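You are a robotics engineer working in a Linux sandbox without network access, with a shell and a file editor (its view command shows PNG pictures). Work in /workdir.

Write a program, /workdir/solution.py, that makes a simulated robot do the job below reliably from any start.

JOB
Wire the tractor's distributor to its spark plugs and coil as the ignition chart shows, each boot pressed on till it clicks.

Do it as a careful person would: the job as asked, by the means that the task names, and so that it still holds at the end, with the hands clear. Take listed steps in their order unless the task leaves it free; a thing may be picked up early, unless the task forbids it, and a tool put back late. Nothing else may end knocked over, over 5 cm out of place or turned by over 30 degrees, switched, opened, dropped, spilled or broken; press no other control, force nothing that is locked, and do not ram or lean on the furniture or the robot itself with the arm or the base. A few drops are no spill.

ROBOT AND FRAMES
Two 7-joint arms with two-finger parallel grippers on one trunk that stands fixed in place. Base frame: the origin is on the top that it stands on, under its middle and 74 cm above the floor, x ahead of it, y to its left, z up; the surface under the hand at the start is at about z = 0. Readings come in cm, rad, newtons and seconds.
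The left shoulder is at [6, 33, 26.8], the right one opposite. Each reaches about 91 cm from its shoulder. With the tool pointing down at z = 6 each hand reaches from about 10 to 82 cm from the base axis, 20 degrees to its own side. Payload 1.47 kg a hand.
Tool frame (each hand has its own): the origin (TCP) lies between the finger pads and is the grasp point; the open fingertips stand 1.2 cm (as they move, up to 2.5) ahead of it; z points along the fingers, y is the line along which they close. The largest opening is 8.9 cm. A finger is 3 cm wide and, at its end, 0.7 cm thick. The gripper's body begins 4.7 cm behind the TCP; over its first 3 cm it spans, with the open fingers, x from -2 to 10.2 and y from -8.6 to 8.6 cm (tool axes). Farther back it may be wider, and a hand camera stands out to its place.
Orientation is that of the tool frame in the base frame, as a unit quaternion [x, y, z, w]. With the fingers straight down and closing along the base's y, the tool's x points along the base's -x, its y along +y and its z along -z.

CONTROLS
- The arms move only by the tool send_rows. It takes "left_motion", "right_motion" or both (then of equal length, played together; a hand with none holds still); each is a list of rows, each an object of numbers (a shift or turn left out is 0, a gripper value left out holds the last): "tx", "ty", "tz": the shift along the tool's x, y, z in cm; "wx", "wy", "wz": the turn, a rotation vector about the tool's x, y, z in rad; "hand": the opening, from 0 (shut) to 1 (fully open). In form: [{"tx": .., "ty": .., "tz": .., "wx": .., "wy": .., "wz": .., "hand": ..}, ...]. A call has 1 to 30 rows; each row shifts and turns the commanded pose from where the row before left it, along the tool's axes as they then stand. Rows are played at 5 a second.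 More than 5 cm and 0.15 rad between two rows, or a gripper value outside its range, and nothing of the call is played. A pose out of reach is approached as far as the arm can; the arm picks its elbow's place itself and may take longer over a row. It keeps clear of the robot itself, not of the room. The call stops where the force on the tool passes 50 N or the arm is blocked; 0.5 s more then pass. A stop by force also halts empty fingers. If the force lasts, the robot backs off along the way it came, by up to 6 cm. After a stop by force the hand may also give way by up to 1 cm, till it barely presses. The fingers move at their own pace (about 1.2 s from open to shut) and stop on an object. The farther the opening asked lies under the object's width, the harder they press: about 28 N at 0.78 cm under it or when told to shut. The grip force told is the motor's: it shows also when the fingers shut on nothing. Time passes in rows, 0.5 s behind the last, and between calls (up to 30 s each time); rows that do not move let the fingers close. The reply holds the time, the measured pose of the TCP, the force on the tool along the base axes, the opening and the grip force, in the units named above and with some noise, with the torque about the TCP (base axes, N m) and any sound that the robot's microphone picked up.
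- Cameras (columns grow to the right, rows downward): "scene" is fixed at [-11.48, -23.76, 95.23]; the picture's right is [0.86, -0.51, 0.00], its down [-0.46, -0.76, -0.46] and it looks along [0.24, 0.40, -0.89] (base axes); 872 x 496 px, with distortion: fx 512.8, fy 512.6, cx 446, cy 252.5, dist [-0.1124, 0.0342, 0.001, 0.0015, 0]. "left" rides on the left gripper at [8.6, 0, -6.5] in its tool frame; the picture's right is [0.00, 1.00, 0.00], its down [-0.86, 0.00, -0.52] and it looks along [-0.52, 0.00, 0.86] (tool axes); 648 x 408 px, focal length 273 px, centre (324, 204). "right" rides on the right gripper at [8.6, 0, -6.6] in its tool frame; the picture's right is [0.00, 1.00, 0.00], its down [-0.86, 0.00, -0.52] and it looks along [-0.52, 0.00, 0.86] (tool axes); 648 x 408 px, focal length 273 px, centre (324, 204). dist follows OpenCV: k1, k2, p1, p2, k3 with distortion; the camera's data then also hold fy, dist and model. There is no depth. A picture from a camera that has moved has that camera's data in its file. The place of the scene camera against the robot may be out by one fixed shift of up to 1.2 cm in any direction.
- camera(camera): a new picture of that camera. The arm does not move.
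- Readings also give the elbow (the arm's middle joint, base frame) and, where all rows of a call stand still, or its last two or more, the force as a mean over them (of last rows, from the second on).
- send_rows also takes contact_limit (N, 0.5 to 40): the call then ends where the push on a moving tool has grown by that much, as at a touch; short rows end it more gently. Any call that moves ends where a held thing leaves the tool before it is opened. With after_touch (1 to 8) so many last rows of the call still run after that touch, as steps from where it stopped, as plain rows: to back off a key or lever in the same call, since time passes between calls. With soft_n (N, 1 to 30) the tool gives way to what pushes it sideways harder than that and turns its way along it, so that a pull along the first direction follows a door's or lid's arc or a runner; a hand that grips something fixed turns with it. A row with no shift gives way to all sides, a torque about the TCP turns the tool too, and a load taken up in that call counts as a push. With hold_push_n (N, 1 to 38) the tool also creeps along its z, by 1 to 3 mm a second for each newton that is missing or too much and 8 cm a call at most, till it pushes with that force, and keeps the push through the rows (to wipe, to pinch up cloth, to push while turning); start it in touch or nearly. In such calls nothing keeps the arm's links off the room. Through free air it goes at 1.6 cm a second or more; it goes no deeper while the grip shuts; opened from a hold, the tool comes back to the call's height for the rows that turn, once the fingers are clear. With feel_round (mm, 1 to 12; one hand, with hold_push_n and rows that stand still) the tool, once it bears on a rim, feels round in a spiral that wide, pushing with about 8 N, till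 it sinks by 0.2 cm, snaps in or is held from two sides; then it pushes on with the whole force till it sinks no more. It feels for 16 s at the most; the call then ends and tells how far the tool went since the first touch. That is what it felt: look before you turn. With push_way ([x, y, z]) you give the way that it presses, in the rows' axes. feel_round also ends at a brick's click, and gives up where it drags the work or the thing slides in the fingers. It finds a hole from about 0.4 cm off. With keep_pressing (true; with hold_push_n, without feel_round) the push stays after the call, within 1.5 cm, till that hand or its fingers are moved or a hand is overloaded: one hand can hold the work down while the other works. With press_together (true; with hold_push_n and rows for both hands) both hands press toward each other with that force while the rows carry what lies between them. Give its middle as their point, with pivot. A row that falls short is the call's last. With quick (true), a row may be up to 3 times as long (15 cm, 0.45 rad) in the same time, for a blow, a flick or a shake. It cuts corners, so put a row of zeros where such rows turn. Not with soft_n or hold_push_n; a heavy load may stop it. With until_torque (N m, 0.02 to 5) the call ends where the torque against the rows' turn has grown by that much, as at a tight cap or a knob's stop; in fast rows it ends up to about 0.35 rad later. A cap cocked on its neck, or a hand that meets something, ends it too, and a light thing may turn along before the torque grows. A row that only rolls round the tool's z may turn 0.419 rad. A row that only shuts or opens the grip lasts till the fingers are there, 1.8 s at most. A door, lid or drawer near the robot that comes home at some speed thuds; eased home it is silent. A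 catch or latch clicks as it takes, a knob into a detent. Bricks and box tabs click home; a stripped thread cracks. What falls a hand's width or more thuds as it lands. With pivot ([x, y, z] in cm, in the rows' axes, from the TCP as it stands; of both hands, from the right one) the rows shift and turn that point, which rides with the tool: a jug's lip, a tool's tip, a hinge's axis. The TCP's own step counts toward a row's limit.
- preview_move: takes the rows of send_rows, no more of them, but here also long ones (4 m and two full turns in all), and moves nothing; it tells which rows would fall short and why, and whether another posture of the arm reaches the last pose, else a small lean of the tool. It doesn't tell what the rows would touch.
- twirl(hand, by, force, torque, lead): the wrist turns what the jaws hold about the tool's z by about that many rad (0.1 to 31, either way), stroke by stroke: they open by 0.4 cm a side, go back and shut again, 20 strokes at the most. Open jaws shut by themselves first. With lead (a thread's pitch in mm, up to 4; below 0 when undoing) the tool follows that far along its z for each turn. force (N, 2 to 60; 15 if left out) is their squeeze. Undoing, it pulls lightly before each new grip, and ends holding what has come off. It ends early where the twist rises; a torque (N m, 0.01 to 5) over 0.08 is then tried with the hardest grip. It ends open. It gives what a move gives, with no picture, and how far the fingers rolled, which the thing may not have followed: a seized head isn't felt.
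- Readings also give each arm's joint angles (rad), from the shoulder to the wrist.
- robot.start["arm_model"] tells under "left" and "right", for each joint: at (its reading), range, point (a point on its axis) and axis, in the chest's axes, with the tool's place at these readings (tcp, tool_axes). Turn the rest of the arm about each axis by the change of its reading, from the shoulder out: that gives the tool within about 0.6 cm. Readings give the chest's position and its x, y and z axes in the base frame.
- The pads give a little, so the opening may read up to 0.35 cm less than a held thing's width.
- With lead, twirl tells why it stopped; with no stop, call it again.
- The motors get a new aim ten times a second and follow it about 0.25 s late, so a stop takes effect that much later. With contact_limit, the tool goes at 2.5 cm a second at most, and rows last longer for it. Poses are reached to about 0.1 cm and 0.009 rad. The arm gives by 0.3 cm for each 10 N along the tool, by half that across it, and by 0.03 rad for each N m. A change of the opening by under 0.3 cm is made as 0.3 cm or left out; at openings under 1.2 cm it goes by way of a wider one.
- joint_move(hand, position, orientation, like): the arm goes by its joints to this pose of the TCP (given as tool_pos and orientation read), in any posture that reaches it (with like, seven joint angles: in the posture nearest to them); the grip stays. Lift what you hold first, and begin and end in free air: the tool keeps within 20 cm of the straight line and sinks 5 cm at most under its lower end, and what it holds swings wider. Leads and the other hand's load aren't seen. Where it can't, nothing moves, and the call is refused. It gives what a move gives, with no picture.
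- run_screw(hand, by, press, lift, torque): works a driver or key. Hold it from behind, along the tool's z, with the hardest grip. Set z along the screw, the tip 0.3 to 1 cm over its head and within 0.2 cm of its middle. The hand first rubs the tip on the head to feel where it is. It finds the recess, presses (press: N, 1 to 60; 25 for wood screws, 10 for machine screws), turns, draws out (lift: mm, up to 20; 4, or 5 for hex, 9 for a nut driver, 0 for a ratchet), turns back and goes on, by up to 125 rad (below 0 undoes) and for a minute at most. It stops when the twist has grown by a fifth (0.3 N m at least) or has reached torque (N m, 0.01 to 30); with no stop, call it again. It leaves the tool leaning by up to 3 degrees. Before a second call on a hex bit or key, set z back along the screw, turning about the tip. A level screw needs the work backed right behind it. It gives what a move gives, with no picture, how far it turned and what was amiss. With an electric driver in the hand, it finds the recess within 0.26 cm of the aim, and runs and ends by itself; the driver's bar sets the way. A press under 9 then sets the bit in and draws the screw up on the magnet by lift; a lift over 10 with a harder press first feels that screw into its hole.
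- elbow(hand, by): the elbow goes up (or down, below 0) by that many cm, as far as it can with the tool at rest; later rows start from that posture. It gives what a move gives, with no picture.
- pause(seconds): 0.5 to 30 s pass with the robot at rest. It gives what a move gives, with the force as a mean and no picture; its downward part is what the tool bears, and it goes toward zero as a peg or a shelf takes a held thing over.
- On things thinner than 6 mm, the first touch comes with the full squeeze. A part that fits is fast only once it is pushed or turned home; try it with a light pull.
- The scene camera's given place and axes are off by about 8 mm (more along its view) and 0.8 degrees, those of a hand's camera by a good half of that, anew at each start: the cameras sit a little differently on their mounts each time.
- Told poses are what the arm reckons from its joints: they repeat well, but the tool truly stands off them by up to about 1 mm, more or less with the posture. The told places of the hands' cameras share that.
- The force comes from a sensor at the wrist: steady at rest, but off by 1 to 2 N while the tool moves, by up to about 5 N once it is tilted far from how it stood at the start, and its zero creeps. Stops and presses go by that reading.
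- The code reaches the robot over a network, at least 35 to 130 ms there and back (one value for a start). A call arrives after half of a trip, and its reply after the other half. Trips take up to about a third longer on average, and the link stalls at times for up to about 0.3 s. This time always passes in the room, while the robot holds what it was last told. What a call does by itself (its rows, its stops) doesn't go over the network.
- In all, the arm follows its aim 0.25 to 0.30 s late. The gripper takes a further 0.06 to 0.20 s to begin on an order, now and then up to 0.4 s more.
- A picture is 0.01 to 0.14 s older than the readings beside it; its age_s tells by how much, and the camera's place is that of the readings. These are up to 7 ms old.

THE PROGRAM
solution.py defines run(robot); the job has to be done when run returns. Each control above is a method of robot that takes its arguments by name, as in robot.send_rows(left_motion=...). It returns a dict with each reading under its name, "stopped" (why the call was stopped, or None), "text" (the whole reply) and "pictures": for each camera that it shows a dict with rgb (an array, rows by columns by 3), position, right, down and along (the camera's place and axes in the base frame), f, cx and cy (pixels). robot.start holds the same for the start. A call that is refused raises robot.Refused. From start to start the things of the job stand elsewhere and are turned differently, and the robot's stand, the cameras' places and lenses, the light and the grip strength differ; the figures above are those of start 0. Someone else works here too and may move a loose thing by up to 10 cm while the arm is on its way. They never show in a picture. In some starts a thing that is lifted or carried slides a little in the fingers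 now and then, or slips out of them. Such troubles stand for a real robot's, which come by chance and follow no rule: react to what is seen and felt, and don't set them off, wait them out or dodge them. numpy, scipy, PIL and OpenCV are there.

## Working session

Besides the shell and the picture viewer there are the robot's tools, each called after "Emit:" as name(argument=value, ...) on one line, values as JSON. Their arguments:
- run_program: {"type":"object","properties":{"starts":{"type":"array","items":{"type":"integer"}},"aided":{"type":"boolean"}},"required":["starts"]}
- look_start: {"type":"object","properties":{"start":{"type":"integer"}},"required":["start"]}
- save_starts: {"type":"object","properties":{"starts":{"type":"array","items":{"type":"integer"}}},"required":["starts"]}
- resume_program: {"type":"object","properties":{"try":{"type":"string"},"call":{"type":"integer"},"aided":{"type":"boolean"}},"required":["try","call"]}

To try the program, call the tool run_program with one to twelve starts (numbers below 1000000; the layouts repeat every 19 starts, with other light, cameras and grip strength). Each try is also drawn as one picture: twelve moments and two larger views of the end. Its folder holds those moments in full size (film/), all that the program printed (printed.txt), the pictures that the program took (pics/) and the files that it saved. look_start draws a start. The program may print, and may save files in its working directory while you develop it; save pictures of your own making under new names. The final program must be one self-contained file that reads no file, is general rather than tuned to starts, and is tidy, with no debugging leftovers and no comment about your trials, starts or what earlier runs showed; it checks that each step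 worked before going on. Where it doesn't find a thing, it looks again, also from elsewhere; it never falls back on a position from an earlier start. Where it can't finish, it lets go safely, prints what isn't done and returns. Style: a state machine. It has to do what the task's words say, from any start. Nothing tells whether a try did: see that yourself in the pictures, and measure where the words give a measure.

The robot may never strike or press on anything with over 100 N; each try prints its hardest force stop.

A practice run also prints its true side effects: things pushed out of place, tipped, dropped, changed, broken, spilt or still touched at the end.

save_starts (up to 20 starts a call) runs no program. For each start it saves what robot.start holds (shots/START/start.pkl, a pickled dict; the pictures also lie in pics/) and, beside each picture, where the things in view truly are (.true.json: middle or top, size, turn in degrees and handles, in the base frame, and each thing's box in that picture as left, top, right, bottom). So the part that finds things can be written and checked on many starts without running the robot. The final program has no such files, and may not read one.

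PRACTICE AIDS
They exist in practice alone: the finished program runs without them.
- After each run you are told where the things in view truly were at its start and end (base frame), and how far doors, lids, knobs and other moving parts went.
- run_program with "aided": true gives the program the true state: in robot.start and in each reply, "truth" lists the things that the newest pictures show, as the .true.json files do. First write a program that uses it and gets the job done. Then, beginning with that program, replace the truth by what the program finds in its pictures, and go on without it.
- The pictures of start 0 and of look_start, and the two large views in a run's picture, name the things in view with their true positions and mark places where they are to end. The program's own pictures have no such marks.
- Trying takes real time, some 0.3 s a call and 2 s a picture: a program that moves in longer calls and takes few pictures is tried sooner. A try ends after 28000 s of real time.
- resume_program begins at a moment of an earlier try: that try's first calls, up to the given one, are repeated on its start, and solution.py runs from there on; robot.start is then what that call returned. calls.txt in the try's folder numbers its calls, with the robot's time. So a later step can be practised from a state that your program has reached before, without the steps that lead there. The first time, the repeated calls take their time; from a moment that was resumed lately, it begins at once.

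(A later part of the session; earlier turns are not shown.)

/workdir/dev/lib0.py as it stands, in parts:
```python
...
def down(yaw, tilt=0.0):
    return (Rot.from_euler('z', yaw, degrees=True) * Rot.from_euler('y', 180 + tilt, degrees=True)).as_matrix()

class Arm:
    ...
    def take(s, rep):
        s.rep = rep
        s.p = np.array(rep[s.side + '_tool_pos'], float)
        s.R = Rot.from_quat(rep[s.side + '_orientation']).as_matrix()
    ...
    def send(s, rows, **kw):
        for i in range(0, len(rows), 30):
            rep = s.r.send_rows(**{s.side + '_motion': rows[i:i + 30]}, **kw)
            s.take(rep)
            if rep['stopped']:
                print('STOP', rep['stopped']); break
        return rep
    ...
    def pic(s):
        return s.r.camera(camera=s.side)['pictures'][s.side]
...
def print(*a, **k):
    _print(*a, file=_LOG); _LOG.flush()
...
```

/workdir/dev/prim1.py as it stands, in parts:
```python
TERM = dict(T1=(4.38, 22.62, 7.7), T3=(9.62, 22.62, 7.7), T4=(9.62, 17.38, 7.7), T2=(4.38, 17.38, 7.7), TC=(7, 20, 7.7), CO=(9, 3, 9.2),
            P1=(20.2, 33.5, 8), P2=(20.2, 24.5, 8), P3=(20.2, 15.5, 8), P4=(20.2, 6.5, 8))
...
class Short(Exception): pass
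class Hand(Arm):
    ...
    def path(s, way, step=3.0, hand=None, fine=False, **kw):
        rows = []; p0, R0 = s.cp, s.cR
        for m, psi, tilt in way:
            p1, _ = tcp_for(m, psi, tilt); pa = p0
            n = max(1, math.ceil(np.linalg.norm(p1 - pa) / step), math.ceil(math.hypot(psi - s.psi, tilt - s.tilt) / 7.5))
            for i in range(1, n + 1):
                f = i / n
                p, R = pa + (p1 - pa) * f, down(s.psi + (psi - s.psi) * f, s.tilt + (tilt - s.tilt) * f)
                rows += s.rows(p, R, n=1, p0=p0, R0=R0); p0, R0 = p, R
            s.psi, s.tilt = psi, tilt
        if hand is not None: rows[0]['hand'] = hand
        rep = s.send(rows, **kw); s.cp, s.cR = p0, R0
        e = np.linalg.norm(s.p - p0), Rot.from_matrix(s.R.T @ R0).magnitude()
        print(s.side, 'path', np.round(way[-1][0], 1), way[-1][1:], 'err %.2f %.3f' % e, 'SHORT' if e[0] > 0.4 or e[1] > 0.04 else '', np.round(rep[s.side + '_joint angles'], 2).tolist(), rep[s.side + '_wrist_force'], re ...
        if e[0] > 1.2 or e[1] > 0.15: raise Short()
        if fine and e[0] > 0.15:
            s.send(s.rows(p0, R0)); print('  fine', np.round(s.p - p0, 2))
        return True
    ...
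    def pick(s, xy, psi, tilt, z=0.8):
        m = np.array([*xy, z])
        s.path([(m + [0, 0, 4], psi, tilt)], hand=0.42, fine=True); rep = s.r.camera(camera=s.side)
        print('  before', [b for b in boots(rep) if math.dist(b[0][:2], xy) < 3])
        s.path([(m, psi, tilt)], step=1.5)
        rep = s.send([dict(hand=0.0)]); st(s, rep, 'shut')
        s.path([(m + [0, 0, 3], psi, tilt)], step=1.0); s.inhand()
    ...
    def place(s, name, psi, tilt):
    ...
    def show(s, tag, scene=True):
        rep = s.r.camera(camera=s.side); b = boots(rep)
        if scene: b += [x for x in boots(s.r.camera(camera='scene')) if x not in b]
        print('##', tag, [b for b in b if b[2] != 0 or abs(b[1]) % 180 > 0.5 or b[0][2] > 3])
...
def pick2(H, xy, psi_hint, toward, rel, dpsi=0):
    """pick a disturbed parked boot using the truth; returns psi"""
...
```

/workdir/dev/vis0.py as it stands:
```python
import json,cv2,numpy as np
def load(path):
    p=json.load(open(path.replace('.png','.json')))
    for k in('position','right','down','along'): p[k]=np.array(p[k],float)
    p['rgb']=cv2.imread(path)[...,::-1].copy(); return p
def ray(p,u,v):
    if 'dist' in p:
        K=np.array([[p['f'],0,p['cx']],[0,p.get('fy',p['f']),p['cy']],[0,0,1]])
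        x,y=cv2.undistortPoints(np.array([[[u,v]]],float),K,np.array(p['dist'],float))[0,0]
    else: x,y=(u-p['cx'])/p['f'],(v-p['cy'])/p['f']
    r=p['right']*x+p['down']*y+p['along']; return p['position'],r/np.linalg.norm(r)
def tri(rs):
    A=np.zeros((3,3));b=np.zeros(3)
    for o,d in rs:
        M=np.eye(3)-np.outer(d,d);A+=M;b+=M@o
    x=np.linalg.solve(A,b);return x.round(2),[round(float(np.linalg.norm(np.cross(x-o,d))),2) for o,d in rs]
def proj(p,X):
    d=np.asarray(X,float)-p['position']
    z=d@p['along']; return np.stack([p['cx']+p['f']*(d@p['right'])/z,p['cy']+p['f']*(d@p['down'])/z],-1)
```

Emit:
run_program(starts=[2], aided=true)

```text
start 2: the program ran to its end; ended at 28 s after 13 calls; force stops 0; side effects: ht lead a is still touched; picture: runs/013_start2/film.png
truly, at the start (base frame, cm): orange ignition lead middle [17.5, 59.0, 1.5]; orange lead boot middle [2.0, 59.0, 2.7], turned 0.0 degrees; orange lead boot middle [33.0, 59.0, 2.7], turned 180.0 degrees; orange ignition lead middle [17.5, 53.0, 1.5]; orange lead boot middle [2.0, 53.0, 2.7], turned 0.0 degrees; orange lead boot middle [33.0, 53.0, 2.7], turned 180.0 degrees; orange ignition lead middle [17.5, 47.0, 1.5]; orange lead boot middle [2.0, 47.0, 2.7], turned 0.0 degrees; orange lead boot middle [33.0, 47.0, 2.7], turned 180.0 degrees; orange ignition lead middle [17.5, -10.0, 1.5]; orange lead boot middle [2.0, -10.0, 2.7], turned 0.0 degrees; orange lead boot middle [33.0, -10.0, 2.7], turned -180.0 degrees; blue ignition lead middle [17.5, -16.0, 1.5]; blue lead boot middle [2.0, -16.0, 2.7], turned 0.0 degrees; blue lead boot middle [33.0, -16.0, 2.7], turned -180.0 degrees; ignition chart middle [52.4, 18.1, 13.3], turned -86.0 degrees
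truly, at the end (base frame, cm): orange ignition lead middle [17.5, 59.0, 1.5]; orange lead boot middle [2.0, 59.0, 2.7], turned 0.0 degrees; orange lead boot middle [33.0, 59.0, 2.7], turned 180.0 degrees; orange ignition lead middle [17.5, 53.1, 1.5]; orange lead boot middle [2.0, 53.0, 2.7], turned 0.0 degrees; orange ignition lead middle [30.3, 48.0, 6.3]; orange lead boot middle [27.4, 40.0, 14.8], turned 35.0 degrees; orange ignition lead middle [17.5, -10.0, 1.5]; orange lead boot middle [2.0, -10.0, 2.7], turned 0.0 degrees; orange lead boot middle [33.0, -10.0, 2.7], turned -180.0 degrees; blue ignition lead middle [17.5, -16.0, 1.5]; blue lead boot middle [2.0, -16.0, 2.7], turned 0.0 degrees; blue lead boot middle [33.0, -16.0, 2.7], turned -180.0 degrees; ignition chart middle [52.4, 18.1, 13.3], turned -86.0 degrees
```

```bash
cd /workdir; D=$(ls -d runs/* | tail -1); cut -c1-260 $D/log.txt; ls $D/pics/*.png | xargs -n1 basename | tr '\n' ' '
```

```text
right path [ 30 -10  34] (-30, 0) err 0.09 0.005  [0.67, -0.48, 0.06, 2.06, 0.03, 1.56, -1.88] [-0.2, -0.1, 0.4] 3.76 
right path [28 -5 36] (-60, 0) err 0.09 0.003  [0.6, -0.4, 0.23, 1.93, 0.09, 1.6, -1.28] [0.2, -0.3, 0.2] 3.76 
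right path [22  2 38] (-90, 0) err 0.09 0.004  [0.57, -0.31, 0.46, 1.77, 0.13, 1.65, -0.56] [-0.3, -0.2, -0.2] 3.76 
right path [22  2 38] (-270, 0) err 0.02 0.005  [-0.03, -0.49, 0.83, 1.76, 0.36, 1.71, 2.36] [-0.1, -0.4, -0.1] 3.76 
left path [ 1.5 55.  16. ] (-180, 25) err 0.08 0.007  [-1.08, -1.17, -0.93, 2.72, -0.39, 1.38, -1.49] [-0.6, 0.8, 0.0] 3.76 
left path [ 1.5 47.  10. ] (-180, 25) err 0.08 0.005  [-1.66, -1.19, -0.8, 3.0, -0.33, 1.4, -1.87] [-0.7, 0.8, 0.1] 3.76 
left path [ 1.5 47.   4.8] (-180, 25) err 0.05 0.003  [-1.67, -1.04, -0.96, 3.08, -0.47, 1.19, -1.93] [-0.6, 0.8, -0.1] 3.76 
  before [([2.0, 47.0, 2.7], 0.0, 0)]
left path [ 1.5 47.   0.8] (-180, 25) err 0.05 0.001  [-1.61, -0.85, -1.12, 3.12, -0.56, 0.96, -1.98] [-0.7, 0.7, 0.2] 3.76 
shut 21.9 [0.97, 46.98, 4.51] F [-0.8, 0.7, 0.1] w 1.76   
left path [ 1.5 47.   3.8] (-180, 25) err 0.08 0.001  [-1.67, -1.0, -0.99, 3.09, -0.49, 1.14, -1.94] [-0.6, 0.7, -0.4] 1.76 
  inhand [ 0.49 -0.04  0.77] yaw 180 tilt 1
STOP stopped in row 15 (left hand): the arm was blocked (upper arm on something outside); the commanded pose is now the measured one
left path [27 28 13] (-120, 15) err 12.00 0.442 SHORT [-1.56, -1.98, 0.85, 2.92, 1.08, 1.97, -0.69] [-0.4, 0.3, -0.1] 1.76 
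short
000_left.png 000_right.png 000_scene.png 010_left.png 015_left.png 
```

```bash
cd /workdir; python3 - <<'E'
import sys; sys.path.insert(0,'dev')
from vis0 import *
ims=[]
for f in ['runs/012_start2/pics/016_right.png','runs/010_start2/pics/014_right.png','runs/010_start2/pics/051_right.png','runs/012_start2/pics/014_right.png']:
    p=load(f); im=p['rgb'][...,::-1].copy()
    for z in range(0,60,5):
        a=np.linspace(0,6.28,24); X=np.c_[1.6*np.cos(a),1.6*np.sin(a),np.full(24,z)]
        if (((X-p['position'])@p['along'])<2).any(): continue
        cv2.polylines(im,[proj(p,X).astype(np.int32)],True,(0,255,0),1)
    ims.append(im)
cv2.imwrite('v/m1.png',np.hstack(ims[:3]))
E
```

```text
(no output)
```

View /workdir/v/m1.png

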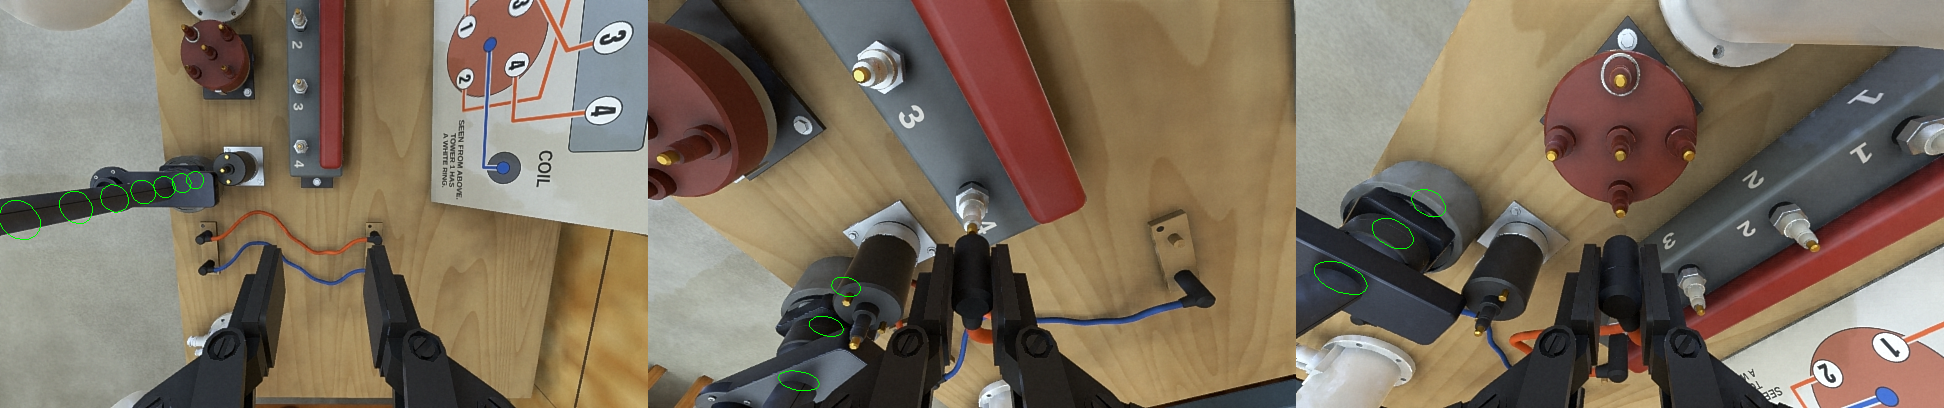

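View /workdir/runs/013_start2/film.png

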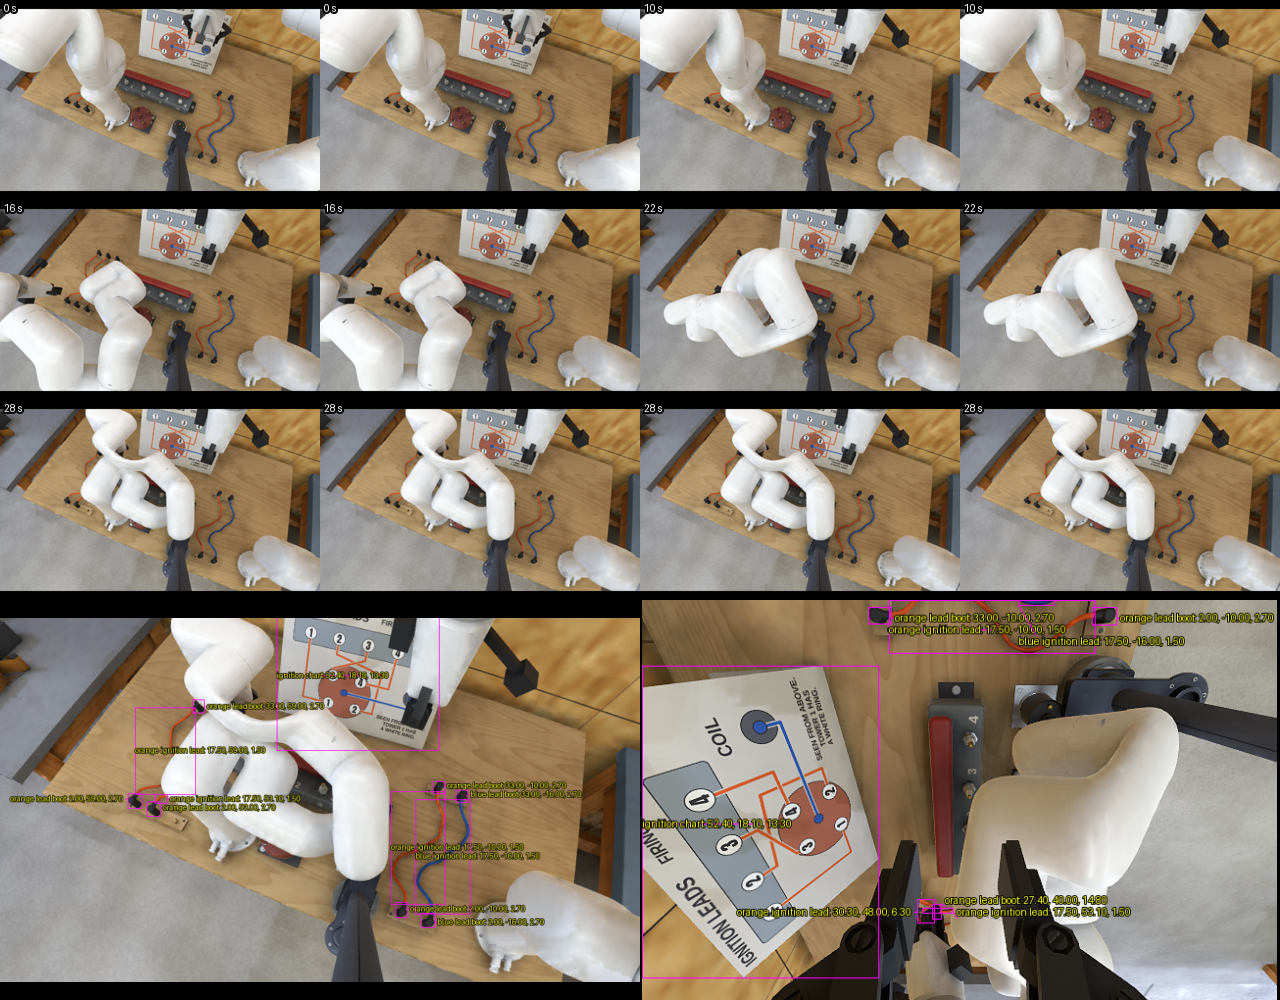

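```bash
cd /workdir; cat > dev/kin.py <<'E'
def rodrigues(a, t):
    K = np.array([[0, -a[2], a[1]], [a[2], 0, -a[0]], [-a[1], a[0], 0]])
    return np.eye(3) + math.sin(t) * K + (1 - math.cos(t)) * K @ K
class Kin:
    def __init__(s, start, side):
        m = start['arm_model'][side]
        s.q0 = np.array(m['at']); s.rng = np.array(m['range'])
        c = np.array([0, 0, 26.8])
        s.pt = np.array(m['point']) + c
        s.ax = np.array(m['axis']); s.ax /= np.linalg.norm(s.ax, axis=1)[:, None]
        s.tcp = np.array(m['tcp']) + c
        s.R0 = Rot.from_matrix(np.array(m['tool_axes']).T).as_matrix()
    def fk(s, q, full=False):
        R = np.eye(3); t = np.zeros(3); pts = []; axs = []
        for i in range(7):
            pts.append(R @ s.pt[i] + t); axs.append(R @ s.ax[i])
            Ri = rodrigues(s.ax[i], q[i] - s.q0[i])
            t = t + R @ (s.pt[i] - Ri @ s.pt[i]); R = R @ Ri
        if full: return R @ s.tcp + t, R @ s.R0, np.array(pts), np.array(axs)
        return R @ s.tcp + t, R @ s.R0
    def ik(s, p, R, j3=0.0):
        w = p - R[:, 2] * 15 - s.pt[0]
        az = math.atan2(w[1], w[0]); psi = math.atan2(R[1, 1], R[0, 1]) - math.pi / 2
        q = np.array([-az, -0.4, j3, 2.4, 0, 1.1, (az - psi) % (2 * math.pi) - math.pi])
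        free = [0, 1, 3, 4, 5, 6]
        for _ in range(40):
            p1, R1, pts, axs = s.fk(q, True)
            e = np.r_[p - p1, 20 * Rot.from_matrix(R @ R1.T).as_rotvec()]
            if np.linalg.norm(e) < 0.01: break
            J = np.c_[np.cross(axs, p1 - pts), 20 * axs].T[:, free]
            d = np.linalg.solve(J.T @ J + np.eye(6), J.T @ e)
            q[free] += d * min(1, 0.4 / np.abs(d).max())
        else: return None
        q[[0, 4, 6]] = (q[[0, 4, 6]] + math.pi) % (2 * math.pi) - math.pi
        return q
E
cat > /tmp/t.py <<'E'
exec(open('dev/lib0.py').read().split('_LOG')[0]); exec(open('dev/kin.py').read())
st=pickle.load(open('shots/2/start.pkl','rb')); K=Kin(st,'left')
def tcp_for(m, psi, tilt):
    R = down(psi, tilt)
    return np.array(m, float) + [0, 0, 2.6] - R[:, 2] * 1.2, R
for m,psi,t in [((1.5,47,.8),180,25),((1.5,47,10),180,25),((1.5,53,.8),180,0),((1.5,53,10),180,0),((1.5,59,10),180,0),((8,52,12),180,25),((10,58,12),180,0),((16,50,13),190,10),((27,42,13),210,10),((20.2,15.5,8),245,25),((20.2,24.5,8),245,0),((20.2,24.5,13),245,0),((20.2,33.5,8),245,0),((20.2,33.5,13),245,0),((20.2,33.5,13),245,-15),((33.5,47,.8),245,-37),((4.38,22.62,7.7),40,-25),((4.38,22.62,7.7),80,-25),((9.62,22.62,7.7),60,-25),((9.62,22.62,7.7),120,-25),((9.62,22.62,7.7),240,25),((4.38,17.38,7.7),90,0),((4.38,17.38,7.7),0,0)]:
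    q=K.ik(*tcp_for(m,psi,t))
    if q is None: print(m,psi,t,None); continue
    _,_,pts,_=K.fk(q,True)
    print(m,psi,t,q.round(2),'elbow',pts[2].round(0),pts[3].round(0),'wrist',pts[4].round(0))
E
python3 /tmp/t.py
```

```text
(1.5, 47, 0.8) 180 25 [-2.32 -0.55  0.    3.13  0.4   0.91 -2.62] elbow [16. 22. 52.] [13. 25. 55.] wrist [-3. 43. 30.]
(1.5, 47, 10) 180 25 [-2.38 -0.91  0.    3.    0.3   1.38 -2.49] elbow [23. 17. 45.] [20. 19. 49.] wrist [-4. 42. 39.]
(1.5, 53, 0.8) 180 0 [-1.79 -0.59  0.    3.17 -0.    0.57 -1.79] elbow [10. 17. 51.] [ 9. 21. 54.] wrist [ 3. 46. 29.]
(1.5, 53, 10) 180 0 [-1.79 -0.96  0.    3.02 -0.    1.07 -1.79] elbow [11. 10. 44.] [11. 13. 48.] wrist [ 3. 46. 38.]
(1.5, 59, 10) 180 0 [-1.74 -0.63  0.    2.86 -0.    0.9  -1.74] elbow [ 9. 16. 51.] [ 8. 20. 54.] wrist [ 3. 52. 38.]
(8, 52, 12) 180 25 [-1.97 -0.93  0.    2.98  0.42  1.3  -2.13] elbow [15. 11. 44.] [14. 14. 48.] wrist [ 1. 46. 40.]
(10, 58, 12) 180 0 [-1.41 -0.72  0.    2.86 -0.    1.   -1.41] elbow [ 3. 14. 49.] [ 4. 18. 52.] wrist [ 9. 51. 40.]
(16, 50, 13) 190 10 [-1.22 -1.21  0.    3.05  0.16  1.22 -1.09] elbow [-4.  7. 37.] [-3.  9. 42.] wrist [ 9. 42. 40.]
(27, 42, 13) 210 10 [-0.38 -1.11  0.    3.04 -0.03  1.04  0.15] elbow [-18.  23.  40.] [-16.  24.  45.] wrist [16. 37. 40.]
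(20.2, 15.5, 8) 245 25 [ 1.2  -0.44  0.    2.8  -0.35  1.12  2.54] elbow [ 1. 45. 53.] [ 3. 40. 56.] wrist [14. 13. 37.]
(20.2, 24.5, 8) 245 0 [ 0.54 -1.22  0.    3.17 -0.    1.2   1.67] elbow [-18.  47.  37.] [-16.  46.  42.] wrist [14. 28. 36.]
(20.2, 24.5, 13) 245 0 [ 0.54 -1.25  0.    3.03 -0.    1.36  1.67] elbow [-18.  47.  36.] [-16.  46.  41.] wrist [14. 28. 41.]
(20.2, 33.5, 8) 245 0 [-0.04 -1.45  0.    3.22 -0.    1.38  1.1 ] elbow [-23.  32.  30.] [-22.  32.  35.] wrist [13. 33. 36.]
(20.2, 33.5, 13) 245 0 [-0.04 -1.42  0.    3.07 -0.    1.49  1.1 ] elbow [-23.  32.  31.] [-22.  32.  36.] wrist [13. 33. 41.]
(20.2, 33.5, 13) 245 -15 [-0.36 -1.13  0.    2.98  0.18  1.48  0.74] elbow [-19.  24.  39.] [-17.  24.  44.] wrist [16. 37. 42.]
(33.5, 47, 0.8) 245 -37 [-0.67  0.29  0.    2.3   0.3   1.17  0.26] elbow [12. 38. 55.] [16. 41. 53.] wrist [36. 57. 28.]
(4.38, 22.62, 7.7) 40 -25 [ 2.08 -0.9   0.    3.05 -0.15  1.41 -0.3 ] elbow [17. 53. 45.] [16. 50. 49.] wrist [-0. 22. 37.]
(4.38, 22.62, 7.7) 80 -25 [ 1.74 -0.82  0.    3.01 -0.    1.38 -0.01] elbow [10. 54. 47.] [ 9. 51. 51.] wrist [ 4. 19. 37.]
(9.62, 22.62, 7.7) 60 -25 [ 1.65 -0.91  0.    3.06 -0.18  1.4  -0.37] elbow [ 8. 56. 45.] [ 8. 53. 49.] wrist [ 5. 20. 37.]
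(9.62, 22.62, 7.7) 120 -25 [ 1.14 -0.79  0.    3.    0.04  1.37  0.08] elbow [-3. 52. 47.] [-1. 49. 51.] wrist [12. 19. 37.]
(9.62, 22.62, 7.7) 240 25 [ 1.65 -0.91  0.    3.06 -0.18  1.4   2.77] elbow [ 8. 56. 45.] [ 8. 53. 49.] wrist [ 5. 20. 37.]
(4.38, 17.38, 7.7) 90 0 [ 1.67 -1.3   0.    3.19 -0.    1.25  0.1 ] elbow [ 9. 61. 35.] [ 9. 60. 40.] wrist [ 5. 25. 36.]
(4.38, 17.38, 7.7) 0 0 [ 1.67 -1.3   0.    3.19 -0.    1.25 -1.47] elbow [ 9. 61. 35.] [ 9. 60. 40.] wrist [ 5. 25. 36.]
```

```bash
cd /workdir; cat > /tmp/t.py <<'E'
exec(open('dev/lib0.py').read().split('_LOG')[0]); exec(open('dev/kin.py').read())
np.set_printoptions(precision=3,suppress=True,linewidth=150)
for s,side in ((2,'left'),(2,'right'),(8,'left')):
    st=pickle.load(open(f'shots/{s}/start.pkl','rb')); K=Kin(st,side)
    p,R,pts,axs=K.fk(np.zeros(7),True); print(p,R.ravel()); print(np.c_[pts,axs])
print([k for k in st]); print(st['text'][-1500:])
E
python3 /tmp/t.py; grep -n "joint_move" runs/010_start2/calls.txt | cut -c1-300; head -3 runs/010_start2/calls.txt | cut -c1-200
```

```text
[ -4.081  32.996 115.047] [-1. -0.  0.  0. -1. -0.  0. -0.  1.]
[[  6.     33.     26.8     0.      0.     -1.   ]
 [  6.     33.     26.8     0.      1.      0.   ]
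 [  6.002  33.004  56.108  -0.      0.     -1.   ]
 [ 11.25   32.998  56.107   0.      1.      0.   ]
 [  3.509  32.999  90.367  -0.      0.     -1.   ]
 [  3.509  32.999  90.367   0.      1.      0.   ]
 [ -4.084  32.999 100.067  -0.      0.     -1.   ]]
[ -4.095 -32.996 115.027] [-1.  0. -0. -0. -1.  0. -0.  0.  1.]
[[  6.    -33.     26.8     0.      0.      1.   ]
 [  6.    -33.     26.8    -0.      1.      0.   ]
 [  6.002 -33.002  56.106   0.     -0.      1.   ]
 [ 11.25  -33.003  56.103  -0.      1.      0.   ]
 [  3.506 -33.003  90.355   0.     -0.      1.   ]
 [  3.506 -33.003  90.355  -0.      1.      0.   ]
 [ -4.094 -33.    100.047  -0.      0.      1.   ]]
[ -4.103  32.994 115.041] [-1.  0.  0. -0. -1. -0.  0. -0.  1.]
[[  6.     33.     26.8     0.      0.     -1.   ]
 [  6.     33.     26.8     0.      1.      0.   ]
 [  6.004  32.996  56.102   0.     -0.     -1.   ]
 [ 11.252  32.996  56.105  -0.      1.      0.   ]
 [  3.504  32.994  90.357  -0.      0.     -1.   ]
 [  3.504  32.994  90.357  -0.      1.      0.   ]
 [ -4.098  32.994 100.061  -0.      0.     -1.   ]]
['stopped', 'text', 'time', 'left_tool_pos', 'left_orientation', 'left_wrist_force', 'left_wrist_torque', 'left_width', 'left_gripper_force', 'left_joint angles', 'left_elbow', 'right_tool_pos', 'right_orientation', 'right_wrist_force', 'right_wrist_torque', 'right_width', 'right_gripper_force', 'right_joint angles', 'right_elbow', 'chest position', 'chest axes', 'pictures', 'arm_model']
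time: 0.0
left_tool_pos: [36.6, 42.37, 35.64]
left_orientation: [0.001, 1.0, 0.0, 0.001]
left_wrist_force: [0.0, 0.0, 0.0]
left_wrist_torque: [0.0, 0.0, 0.0]
left_width: 8.89
left_gripper_force: 0.0
left_joint angles: [-1.864, -1.133, 0.768, 2.082, 0.742, 1.939, 1.983]
left_elbow: [16.71, 10.21, 42.61]
right_tool_pos: [38.94, 4.3, 33.41]
right_orientation: [0.0, 1.0, 0.0, 0.0]
right_wrist_force: [0.0, 0.0, 0.0]
right_wrist_torque: [0.0, 0.0, 0.0]
right_width: 8.89
right_gripper_force: 0.0
right_joint angles: [0.78, 0.065, 0.07, 1.662, -0.005, 1.415, -2.29]
right_elbow: [10.81, -27.72, 55.68]
chest position: [0.0, -0.01, 26.8]
chest axes: [[1.0, 0.0, 0.0], [0.0, 1.0, 0.0], [0.0, 0.0, 1.0]]
1:1 3.4 s joint_move
1 3.4 s joint_move
2 8.9 s send_rows
3 10.3 s send_rows
```

```bash
cd /workdir; cat > dev/chain.py <<'E'
def rot(axis, t):
    """Rotation matrices about x, y or z for an angle or an array of angles (rad)."""
    return Rot.from_rotvec(np.asarray(t, float)[..., None] * np.eye(3)['xyz'.index(axis)]).as_matrix()
def wrap(a):
    return (a + np.pi) % (2 * np.pi) - np.pi
def unit(v):
    return v / np.linalg.norm(v, axis=-1, keepdims=True)
class Chain:
    def __init__(s, start, side):
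        m = start['arm_model'][side]
        pts = np.array(m['point'] + [m['tcp']]) + start['chest position']
        axes = np.array(m['axis'])
        for i, q in enumerate(m['at']):
            back = Rot.from_rotvec(-q * unit(axes[i]))
            pts[i + 1:] = pts[i] + back.apply(pts[i + 1:] - pts[i])
            axes[i:] = back.apply(axes[i:])
        s.sign = np.sign(axes.sum(1)); s.range = np.array(m['range'])
        s.shoulder = pts[0]
        s.upper, s.fore, s.wrist = (np.diff(pts[[0, 3, 4, 7]], axis=0) * [1, 0, 1])
    def frames(s, q):
        t = np.atleast_2d(q) * s.sign
        R3 = rot('z', t[:, 0]) @ rot('y', t[:, 1]) @ rot('z', t[:, 2])
        R4 = R3 @ rot('y', t[:, 3])
        R6 = R4 @ rot('z', t[:, 4]) @ rot('y', t[:, 5])
        elbow = s.shoulder + R3 @ s.upper
        wrist = elbow + R4 @ s.fore
        return elbow, wrist, R4[:, :, 2], wrist + R6 @ s.wrist, R6 @ rot('z', t[:, 6] + np.pi)
    def postures(s, p, R, margin=0.05):
        t7 = np.tile(np.radians(np.arange(-179.5, 180, 1.0)), 2); side = np.repeat([1, -1], len(t7) // 2)
        R6 = R @ rot('z', np.pi - t7)
        d = p - R6 @ s.wrist - s.shoulder
        a, b = np.linalg.norm(s.upper), np.linalg.norm(s.fore)
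        with np.errstate(invalid='ignore', divide='ignore'):
            t4 = np.arccos(((d ** 2).sum(1) - a * a - b * b) / (2 * a * b)) + math.atan2(s.upper[0], s.upper[2]) - math.atan2(s.fore[0], s.fore[2])
            D = s.upper + rot('y', np.nan_to_num(t4)) @ s.fore
            lean = np.arctan2(D[:, 0], D[:, 2]); d = unit(d)
            c = (R6[:, :, 1] * d).sum(1); m = R6[:, :, 1] - c[:, None] * d
            k = -c / np.tan(t4 - lean) / np.linalg.norm(m, axis=1)
            e = k[:, None] * unit(m) + (side * np.sqrt(1 - k * k))[:, None] * np.cross(d, unit(m))
        ok = np.isfinite(e).all(1)
        if not ok.any(): return np.zeros((0, 7))
        R3 = np.stack([e, np.cross(d, e), d], 2)[ok] @ rot('y', -lean[ok])
        R56 = (R3 @ rot('y', t4[ok])).transpose(0, 2, 1) @ R6[ok]
        t1 = np.arctan2(R3[:, 1, 2], R3[:, 0, 2]); t2 = np.arccos(np.clip(R3[:, 2, 2], -1, 1)); t3 = np.arctan2(R3[:, 2, 1], -R3[:, 2, 0])
        t = np.c_[t1, t2, t3, t4[ok], np.arctan2(-R56[:, 0, 1], R56[:, 1, 1]), np.arctan2(-R56[:, 2, 0], R56[:, 2, 2]), t7[ok]]
        t = np.r_[t, t * [1, -1, 1, 1, 1, 1, 1] + [np.pi, 0, np.pi, 0, 0, 0, 0]]
        q = wrap(t * s.sign); q[:, 3] %= 2 * np.pi
        return q[((q > s.range[:, 0] + margin) & (q < s.range[:, 1] - margin)).all(1)]
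E
cat > /tmp/t.py <<'E'
exec(open('dev/lib0.py').read().split('_LOG')[0]); exec(open('dev/kin.py').read()); exec(open('dev/chain.py').read())
import time
np.set_printoptions(precision=2,suppress=True,linewidth=150)
st=pickle.load(open('shots/2/start.pkl','rb')); K=Kin(st,'left'); C=Chain(st,'left')
def tcp_for(m, psi, tilt):
    R = down(psi, tilt)
    return np.array(m, float) + [0, 0, 2.6] - R[:, 2] * 1.2, R
for m,psi,t in [((1.5,53,.8),180,0),((20.2,33.5,8),245,0),((4.38,22.62,7.7),40,-25)]:
    p,R=tcp_for(m,psi,t); t0=time.time(); Q=C.postures(p,R); print(m,len(Q),time.time()-t0)
    Q=Q[np.abs(Q[:,2])<np.pi/2]; Q=Q[np.argsort(Q[:,4])]
    el,wr,a5,tcp,RR=C.frames(Q); print('err',np.abs(tcp-p).max(),np.abs(RR-R).max(),np.abs(K.fk(Q[5])[0]-p).max())
    for i in range(0,len(Q),len(Q)//12): print(Q[i],el[i].round(0),wr[i].round(0))
E
python3 /tmp/t.py
```

```text
(1.5, 53, 0.8) 352 0.001271963119506836
err 1.1479706074624119e-13 4.764075682970575e-15 0.004871004472946083
[-0.31  0.07 -1.54  2.66 -2.99 -0.48  1.16] [ 6. 39. 56.] [-2. 60. 29.]
[ 2.85 -0.18  1.5   2.68 -2.77 -0.51  0.88] [ 9. 39. 56.] [-3. 59. 29.]
[ 2.84 -0.3   1.43  2.71 -2.55 -0.56  0.6 ] [12. 40. 55.] [-5. 57. 29.]
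[ 2.8  -0.48  1.4   2.75 -2.31 -0.66  0.32] [16. 42. 53.] [-6. 55. 29.]
[ 2.75 -0.76  1.39  2.81 -2.05 -0.87  0.04] [22. 45. 49.] [-6. 53. 29.]
[-0.79 -1.77 -1.47  3.04 -1.49  1.78 -0.9 ] [-18.  16.  21.] [-3. 47. 29.]
[-1.13 -0.82 -1.01  3.1  -0.98  0.84 -1.18] [-6. 17. 49.] [-1. 46. 29.]
[-2.66 -1.15  1.27  3.06  1.24  1.17 -2.57] [31. 25. 40.] [ 8. 49. 29.]
[-0.02 -0.95 -1.41  2.83  1.93 -1.03  2.77] [-17.  38.  45.] [ 9. 56. 29.]
[-0.09 -0.57 -1.39  2.77  2.21 -0.72  2.49] [-9. 37. 52.] [ 8. 58. 29.]
[-0.13 -0.37 -1.42  2.72  2.45 -0.59  2.21] [-4. 37. 54.] [ 6. 59. 29.]
[-0.15 -0.22 -1.47  2.69  2.68 -0.52  1.93] [-1. 37. 55.] [ 4. 60. 29.]
[-0.15 -0.11 -1.55  2.66  2.9  -0.49  1.65] [ 2. 38. 56.] [ 2. 61. 29.]
(20.2, 33.5, 8) 314 0.0011494159698486328
err 4.263256414560601e-14 1.4432899320127035e-15 0.01360320143340843
[-0.36 -0.46  0.22  2.81 -3.   -0.78 -2.26] [-1. 29. 55.] [28. 35. 36.]
[-0.66 -0.51  0.43  2.82 -2.86 -0.81 -2.49] [-1. 25. 55.] [27. 37. 36.]
[-0.93 -0.59  0.59  2.84 -2.72 -0.86 -2.71] [ 1. 21. 54.] [26. 38. 36.]
[-1.16 -0.71  0.72  2.87 -2.58 -0.94 -2.94] [ 3. 17. 52.] [25. 40. 36.]
[-1.6  -1.14  0.91  2.95 -2.29 -1.26  2.84] [11.  8. 42.] [21. 41. 36.]
[-1.79 -1.42  0.97  2.99 -2.19 -1.51  2.61] [17.  6. 34.] [19. 41. 36.]
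[ 1.66 -1.33 -0.95  2.98  2.22 -1.43 -0.48] [13. 60. 37.] [21. 26. 36.]
[ 1.47 -1.07 -0.89  2.93  2.32 -1.2  -0.71] [ 8. 57. 44.] [22. 26. 36.]
[ 1.28 -0.86 -0.81  2.9   2.45 -1.04 -0.93] [ 4. 53. 49.] [24. 27. 36.]
[ 1.07 -0.7  -0.71  2.86  2.59 -0.93 -1.16] [ 1. 49. 52.] [25. 28. 36.]
[ 0.84 -0.59 -0.58  2.84  2.73 -0.85 -1.39] [-0. 44. 54.] [26. 29. 36.]
[ 0.57 -0.5  -0.41  2.82  2.87 -0.81 -1.61] [-1. 40. 55.] [27. 31. 36.]
(4.38, 22.62, 7.7) 539 0.0009353160858154297
err 4.263256414560601e-14 2.0539125955565396e-15 0.020046436046023075
[ 0.66 -0.37  1.29  2.69 -3.   -0.94  2.45] [-4. 35. 55.] [-5.  8. 31.]
[ 0.51 -0.66  1.3   2.71 -2.76 -1.01  2.07] [-11.  37.  51.] [-2.  8. 32.]
[ 0.39 -1.    1.27  2.76 -2.54 -1.16  1.68] [-18.  37.  44.] [ 0.  9. 33.]
[ 0.26 -1.43  1.22  2.82 -2.36 -1.42  1.3 ] [-23.  36.  33.] [ 2. 11. 35.]
[ 2.98 -1.33 -0.94  2.98 -0.74  1.83  0.41] [34. 33. 37.] [ 3. 17. 37.]
[ 2.53 -0.99 -0.51  3.03 -0.46  1.53  0.03] [26. 43. 47.] [ 1. 20. 37.]
[ 2.01 -0.91  0.09  3.05 -0.1   1.4  -0.36] [14. 51. 49.] [-1. 22. 37.]
[ 1.55 -1.05  0.64  3.05  0.29  1.44 -0.74] [ 2. 56. 45.] [-3. 23. 36.]
[ 1.2  -1.4   1.03  3.01  0.62  1.66 -1.13] [-9. 58. 35.] [-6. 23. 35.]
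[ 0.93 -1.91  1.23  2.94  0.82  2.04 -1.51] [-15.  53.  19.] [-9. 22. 34.]
[-2.5  -0.92 -1.31  2.8   2.41 -1.32 -2.33] [21. 16. 46.] [-11.  17.  32.]
[-2.64 -0.51 -1.3   2.74  2.61 -1.1  -2.71] [15. 22. 53.] [-11.  14.  31.]
```

```bash
cd /workdir; cat > dev/plan.py <<'E'
HAND_BALLS = np.array([[0, 0, -24, 5.5], [0, 0, -18, 4.5], [0, 2.5, -11.5, 3.8], [0, -2.5, -11.5, 3.8], [0, 3, -6, 2.6], [0, -3, -6, 2.6],
                       [0, 0, -0.5, 2.8], [9.3, 0, -6.5, 2.2], [6, 0, -10.5, 1.5]])
ARM_RADII = np.array([7, 7, 5.5, 5.5, 5.5, 6])
def hand_balls(p, R):
    return p[..., None, :] + HAND_BALLS[:, :3] @ np.swapaxes(R, -1, -2)
def balls(C, q):
    elbow, wrist, fore, p, R = C.frames(q)
    arm = np.stack([0.4 * C.shoulder + 0.6 * elbow, elbow, wrist - 24 * fore, wrist - 16 * fore, wrist - 8 * fore, wrist], 1)
    return arm, hand_balls(p, R)
def post_gap(c, xy, radius, top):
    return np.hypot(np.maximum(np.linalg.norm(c[..., :2] - xy, axis=-1) - radius, 0), np.maximum(c[..., 2] - top, 0))
def box_gap(c, lo, hi):
    return np.linalg.norm(np.maximum(np.maximum(lo - c, c - hi), 0), axis=-1)
class Room:
    def __init__(s): s.chart = None
    def gap(s, c):
        g = np.minimum(post_gap(c, (0, 0), 1.8, 120), box_gap(c, np.array([-10, -2.3, 0]), np.array([7, 2.3, 10.2])))
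        return g
    def arm_gap(s, C, q, floor=None):
        arm, hand = balls(C, q)
        g = np.minimum((np.minimum(s.gap(arm), arm[..., 2] - 15) - ARM_RADII).min(1), (s.gap(hand) - HAND_BALLS[:, 3]).min(1))
        if floor: g = np.minimum(g, (hand[..., 2] - floor - HAND_BALLS[:, 3]).min(1))
        return g
def posture_cost(C, room, q):
    slack = np.minimum(q - C.range[:, 0], C.range[:, 1] - q)
    gap = room.arm_gap(C, q)
    elbow = C.frames(q)[0]
    return (np.maximum(0.25 - slack, 0) ** 2).sum(1) * 20 + np.maximum(5 - gap, 0) ** 2 * 0.1 + np.where(gap < 0.5, 1e3, 0) + ((57 - elbow[:, 2]) / 20) ** 2 + (np.maximum(0.25 - np.abs(q[:, 5]), 0) * 4) ** 2
def thread(C, room, poses, start=None):
    layers, back = [], []
    total = None
    for p, R in poses:
        q = C.postures(p, R)
        if not len(q): return None, np.inf
        own = posture_cost(C, room, q)
        prev = layers[-1] if layers else (None if start is None else np.atleast_2d(start))
        if prev is None: total = own
        else:
            step = np.abs(q[:, None] - prev[None])
            cost = (step ** 2).sum(2) + np.where(step.max(2) > 1.0, 1e3, 0) + (0 if total is None else total)
            back.append(cost.argmin(1)); total = cost.min(1) + own
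        layers.append(q)
    i = total.argmin(); path = [layers[-1][i]]
    for q, b in zip(layers[-2::-1], back[::-1]):
        i = b[i]; path.append(q[i])
    return np.array(path[::-1]), total.min()
def spline(way, step=7.0, turn=25.0):
    out = [way[0]]
    for a, b in zip(way, way[1:]):
        a, b = np.array(a, float), np.array(b, float)
        n = max(1, math.ceil(np.linalg.norm(b[:3] - a[:3]) / step), math.ceil(np.linalg.norm(b[3:] - a[3:]) / turn))
        out += [a + (b - a) * i / n for i in range(1, n + 1)]
    return out
def pose_of(w): return tcp_for(w[:3], w[3], w[4])
ROOM = Room()
class H2(Hand):
    def __init__(s, robot, side):
        super().__init__(robot, side); s.C = Chain(robot.start, side)
    @property
    def q(s): return np.array(s.rep[s.side + '_joint angles'])
    def hop(s, q, pose=None):
        if pose is None: pose = [x[0] for x in s.C.frames(q)[3:]]
        t0 = s.rep['time']
        rep = s.r.joint_move(hand=s.side, position=[float(v) for v in pose[0]], orientation=[float(v) for v in Rot.from_matrix(pose[1]).as_quat()], like=[float(v) for v in q])
        s.take(rep); s.cp, s.cR = pose
        print(s.side, 'hop', np.round(pose[0], 1), 'dt %.1f' % (rep['time'] - t0), np.round(q, 2).tolist(), 'dq %.2f' % np.abs(s.q - q).max(), 'err %.2f' % np.linalg.norm(s.p - pose[0]), rep['stopped'] or '', rep[s.side + '_width'], rep.get('heard', ''))
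        if rep['stopped']: raise Short()
    def transit(s, q):
        def gap(a, b): return ROOM.arm_gap(s.C, np.linspace(a, b, 30)[1:-1], 12.5).min()
        if gap(s.q, q) < 0.5:
            rng = np.random.default_rng(0); best = None
            for k in range(300):
                v = (s.q + q) / 2 + rng.normal(0, 0.15 + k / 400, 7)
                if (v < s.C.range[:, 0] + 0.1).any() or (v > s.C.range[:, 1] - 0.2).any(): continue
                if min(gap(s.q, v), gap(v, q)) >= 0.5: best = v; break
            print('  via', k)
            if best is None: raise Short()
            s.hop(best)
        s.hop(q)
    def goto(s, w):
        Q = s.C.postures(*pose_of(w)); c = posture_cost(s.C, ROOM, Q) + 0.1 * ((Q - s.q) ** 2).sum(1)
        s.transit(Q[c.argmin()]); s.psi, s.tilt = w[3:]
    def prepare(s, way):
        """choose the posture for the whole way and go to its first point"""
        way = spline(way); Q, c = thread(s.C, ROOM, [pose_of(w) for w in way]); print('  plan cost %.1f' % c)
        if c > 900: print(None if Q is None else Q.round(2)); raise Short()
        s.transit(Q[0]); s.psi, s.tilt = way[0][3:]
    def carry(s, way, tail=()):
        g = s.cp + s.cR[:, 2] * 1.2 - [0, 0, 2.6]
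        way = spline([(*g, s.psi, s.tilt)] + way)[1:]
        Q, c = thread(s.C, ROOM, [pose_of(w) for w in way + (spline([way[-1]] + list(tail))[1:])], s.q); print('  carry cost %.1f' % c)
        if c > 900: print(None if Q is None else Q.round(2)); raise Short()
        i = -1; P = np.array([pose_of(w)[0] for w in way])
        while i < len(way) - 1:
            a = s.q
            for j in range(len(way) - 1, i, -1):
                line = np.linspace(a, Q[j], 30); tcp = s.C.frames(line)[3]
                if j == i + 1 or (np.linalg.norm(tcp[:, None] - P[i + 1:j], axis=2).min(0).max() < 1.5 and np.abs(line[:, None] - Q[i + 1:j]).max(2).min(0).max() < 0.2): break
            s.hop(Q[j], pose_of(way[j])); i = j
        s.psi, s.tilt = way[-1][3:]
def T(name, dz, psi, tilt): return (*(np.array(TERM[name]) + [0, 0, dz]), psi, tilt)
E
cat > dev/e11.py <<'E'
def run2(robot):
    L, R = H2(robot, 'left'), H2(robot, 'right')
    R.send([dict(hand=0.42)]); L.send([dict(hand=0.42)])
    R.goto((26, -8, 32, 0, 0)); L.goto((26, 22, 36, -90, -55)); L.pic(); R.goto((26, -8, 32, -90, 0)); L.pic()
    L.goto((15, 60, 24, -180, 0))
    R.goto((22, -2, 40, -270, 0))
    way = [(5, 48, 11, -180, 15), (16, 46, 13, -170, 10), (25, 38, 13, -150, 5), (25, 26, 13, -120, 0), T('P3', 4, -115, 0)]
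    way = [w[:4] + (15,) for w in way]
    L.prepare([(1.5, 47, 13, -180, 15), (1.5, 47, 0.8, -180, 15), (1.5, 47, 4, -180, 15)] + way + [T('P3', 0, -115, 15)])
    L.pick((1.5, 47), -180, 15)
    L.carry(way, [T('P3', 0, -115, 15)]); R.show('B1')
    L.place('P3', -115, 15)
    L.carry([(22, 18, 17, -120, 0)]); L.goto((33.5, 47, 14, -120, -10)); L.show('B2'); R.show('B2', False)
    way = [(31, 40, 14, -150, -25), (28, 25, 17, -220, -25), (18, 18, 17, -270, -25), T('T3', 5, -300, -25)]
    L.prepare([(33.5, 47, 13, -120, -30), (33.5, 47, 1, -120, -37)] + way + [T('T3', 0, -300, -25)])
    psi = pick2(L, (33.5, 47), -120, False, -25)
    L.carry(way, [T('T3', 0, -300, -25)]); R.show('B6')
    L.place('T3', -300, -25)
    L.carry([(16, 20, 22, -280, -10)]); L.goto((25, 56, 24, -180, 0)); R.goto((18, 14, 26, -270, 0)); R.show('B7')
E
cat > dev/mk.sh <<'E'
cat dev/lib0.py dev/kin.py dev/chain.py dev/prim1.py dev/plan.py dev/$1.py > solution.py
E
sh dev/mk.sh e11
```

```text
(no output)
```

Emit:
run_program(starts=[2], aided=true)

```text
start 2: the program ran to its end; ended at 17 s after 9 calls; force stops 0; side effects: none; picture: runs/014_start2/film.png
truly, at the start (base frame, cm): orange ignition lead middle [17.5, 59.0, 1.5]; orange lead boot middle [2.0, 59.0, 2.7], turned 0.0 degrees; orange lead boot middle [33.0, 59.0, 2.7], turned 180.0 degrees; orange ignition lead middle [17.5, 53.0, 1.5]; orange lead boot middle [2.0, 53.0, 2.7], turned 0.0 degrees; orange lead boot middle [33.0, 53.0, 2.7], turned 180.0 degrees; orange ignition lead middle [17.5, 47.0, 1.5]; orange lead boot middle [2.0, 47.0, 2.7], turned 0.0 degrees; orange lead boot middle [33.0, 47.0, 2.7], turned 180.0 degrees; orange ignition lead middle [17.5, -10.0, 1.5]; orange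 lead boot middle [2.0, -10.0, 2.7], turned 0.0 degrees; orange lead boot middle [33.0, -10.0, 2.7], turned -180.0 degrees; blue ignition lead middle [17.5, -16.0, 1.5]; blue lead boot middle [2.0, -16.0, 2.7], turned 0.0 degrees; blue lead boot middle [33.0, -16.0, 2.7], turned -180.0 degrees; ignition chart middle [52.4, 18.1, 13.3], turned -86.0 degrees
truly, at the end (base frame, cm): orange ignition lead middle [17.5, 59.0, 1.5]; orange lead boot middle [33.0, 59.0, 2.7], turned 180.0 degrees; orange ignition lead middle [17.5, 53.0, 1.5]; orange lead boot middle [33.0, 53.0, 2.7], turned 180.0 degrees; orange ignition lead middle [17.5, 47.0, 1.5]; orange lead boot middle [33.0, 47.0, 2.7], turned 180.0 degrees; orange ignition lead middle [17.5, -10.0, 1.5]; orange lead boot middle [2.0, -10.0, 2.7], turned 0.0 degrees; orange lead boot middle [33.0, -10.0, 2.7], turned -180.0 degrees; blue ignition lead middle [17.5, -16.0, 1.5]; blue lead boot middle [2.0, -16.0, 2.7], turned 0.0 degrees; blue lead boot middle [33.0, -16.0, 2.7], turned -180.0 degrees
```

```bash
cd /workdir; D=$(ls -d runs/* | tail -1); cut -c1-230 $D/log.txt; ls $D/pics/*.png | xargs -n1 basename | tr '\n' ' '
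```

```text
right hop [26.  -8.  35.8] dt 3.4 [0.81, -0.53, 0.06, 2.16, 0.03, 1.51, -2.28] dq 0.00 err 0.04  3.76 
left hop [26.  23.  39.3] dt 3.6 [-0.69, -0.87, 0.06, 2.48, 0.88, 2.07, 1.13] dq 0.02 err 0.09  3.76 
right hop [26.  -8.  35.8] dt 4.5 [0.52, -0.55, 0.27, 2.15, 0.14, 1.53, -0.83] dq 0.02 err 0.07  3.76 
left hop [15.  60.  27.8] dt 6.0 [-0.79, -0.73, -0.35, 2.48, -0.23, 1.37, -1.0] dq 0.02 err 0.04  3.76 
right hop [22.  -2.  43.8] dt 7.7 [-0.1, -0.61, 0.74, 1.77, 0.41, 1.82, 2.23] dq 0.02 err 0.08  3.76 
  plan cost 1019.8
[[-2.69 -0.39  0.31  2.67 -2.81 -1.07  0.53]
 [-2.71 -0.22  0.34  2.74 -2.8  -0.83  0.5 ]
 [-2.72  0.01  0.36  2.77 -2.81 -0.57  0.48]
 [-2.56 -0.11  0.21  2.76 -2.82 -0.7   0.51]
 [-2.4  -0.25  0.15  2.75 -2.82 -0.83  0.64]
 [-2.22 -0.37  0.08  2.72 -2.83 -0.95  0.79]
 [-1.95 -0.54  0.08  2.8  -2.78 -0.97  1.13]
 [-1.67 -0.65  0.15  2.81 -2.71 -0.97  1.53]
 [-1.42 -0.83  0.3   2.86 -2.63 -0.97  2.03]
 [-1.22 -0.87  0.55  2.8  -2.54 -0.95  2.56]
 [ 0.51 -1.34 -0.15  3.09 -0.41  1.33  1.34]
 [ 0.64 -1.01  0.01  2.97 -0.27  1.23  1.79]
 [ 0.79 -0.87  0.11  2.91 -0.17  1.2   2.02]
 [ 0.88 -0.7   0.22  2.82 -0.08  1.15  2.21]
 [ 0.87 -0.61  0.24  2.9  -0.09  0.99  2.24]]
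short
000_left.png 000_right.png 000_scene.png 006_left.png 008_left.png 
```

```bash
cd /workdir; cat > /tmp/t.py <<'E'
import sys; sys.path.insert(0,'dev')
from vis0 import *
exec(open('dev/lib0.py').read().split('_LOG')[0])
HB = np.array([[0, 0, -24, 5.5], [0, 0, -18, 4.5], [0, 2.5, -11.5, 3.8], [0, -2.5, -11.5, 3.8], [0, 3, -6, 2.6], [0, -3, -6, 2.6],[0, 0, -0.5, 2.8], [9.3, 0, -6.5, 2.2], [6, 0, -10.5, 1.5]])
ims=[]
for f,psi in (('006',0),('008',-90)):
    p=load(f'runs/014_start2/pics/{f}_left.png'); im=cv2.resize(p['rgb'][...,::-1],None,fx=1.5,fy=1.5)
    X=np.array([26,-8,35.8])+HB[:,:3]@down(psi).T
    for x,r in zip(X,HB[:,3]):
        cv2.circle(im,tuple((proj(p,x)*1.5).astype(int)),int(1.5*r*p['f']/((x-p['position'])@p['along'])),(0,255,0),1)
    ims.append(im[:,150:-150])
cv2.imwrite('v/m1.png',np.hstack(ims))
E
python3 /tmp/t.py
```

```text
(no output)
```

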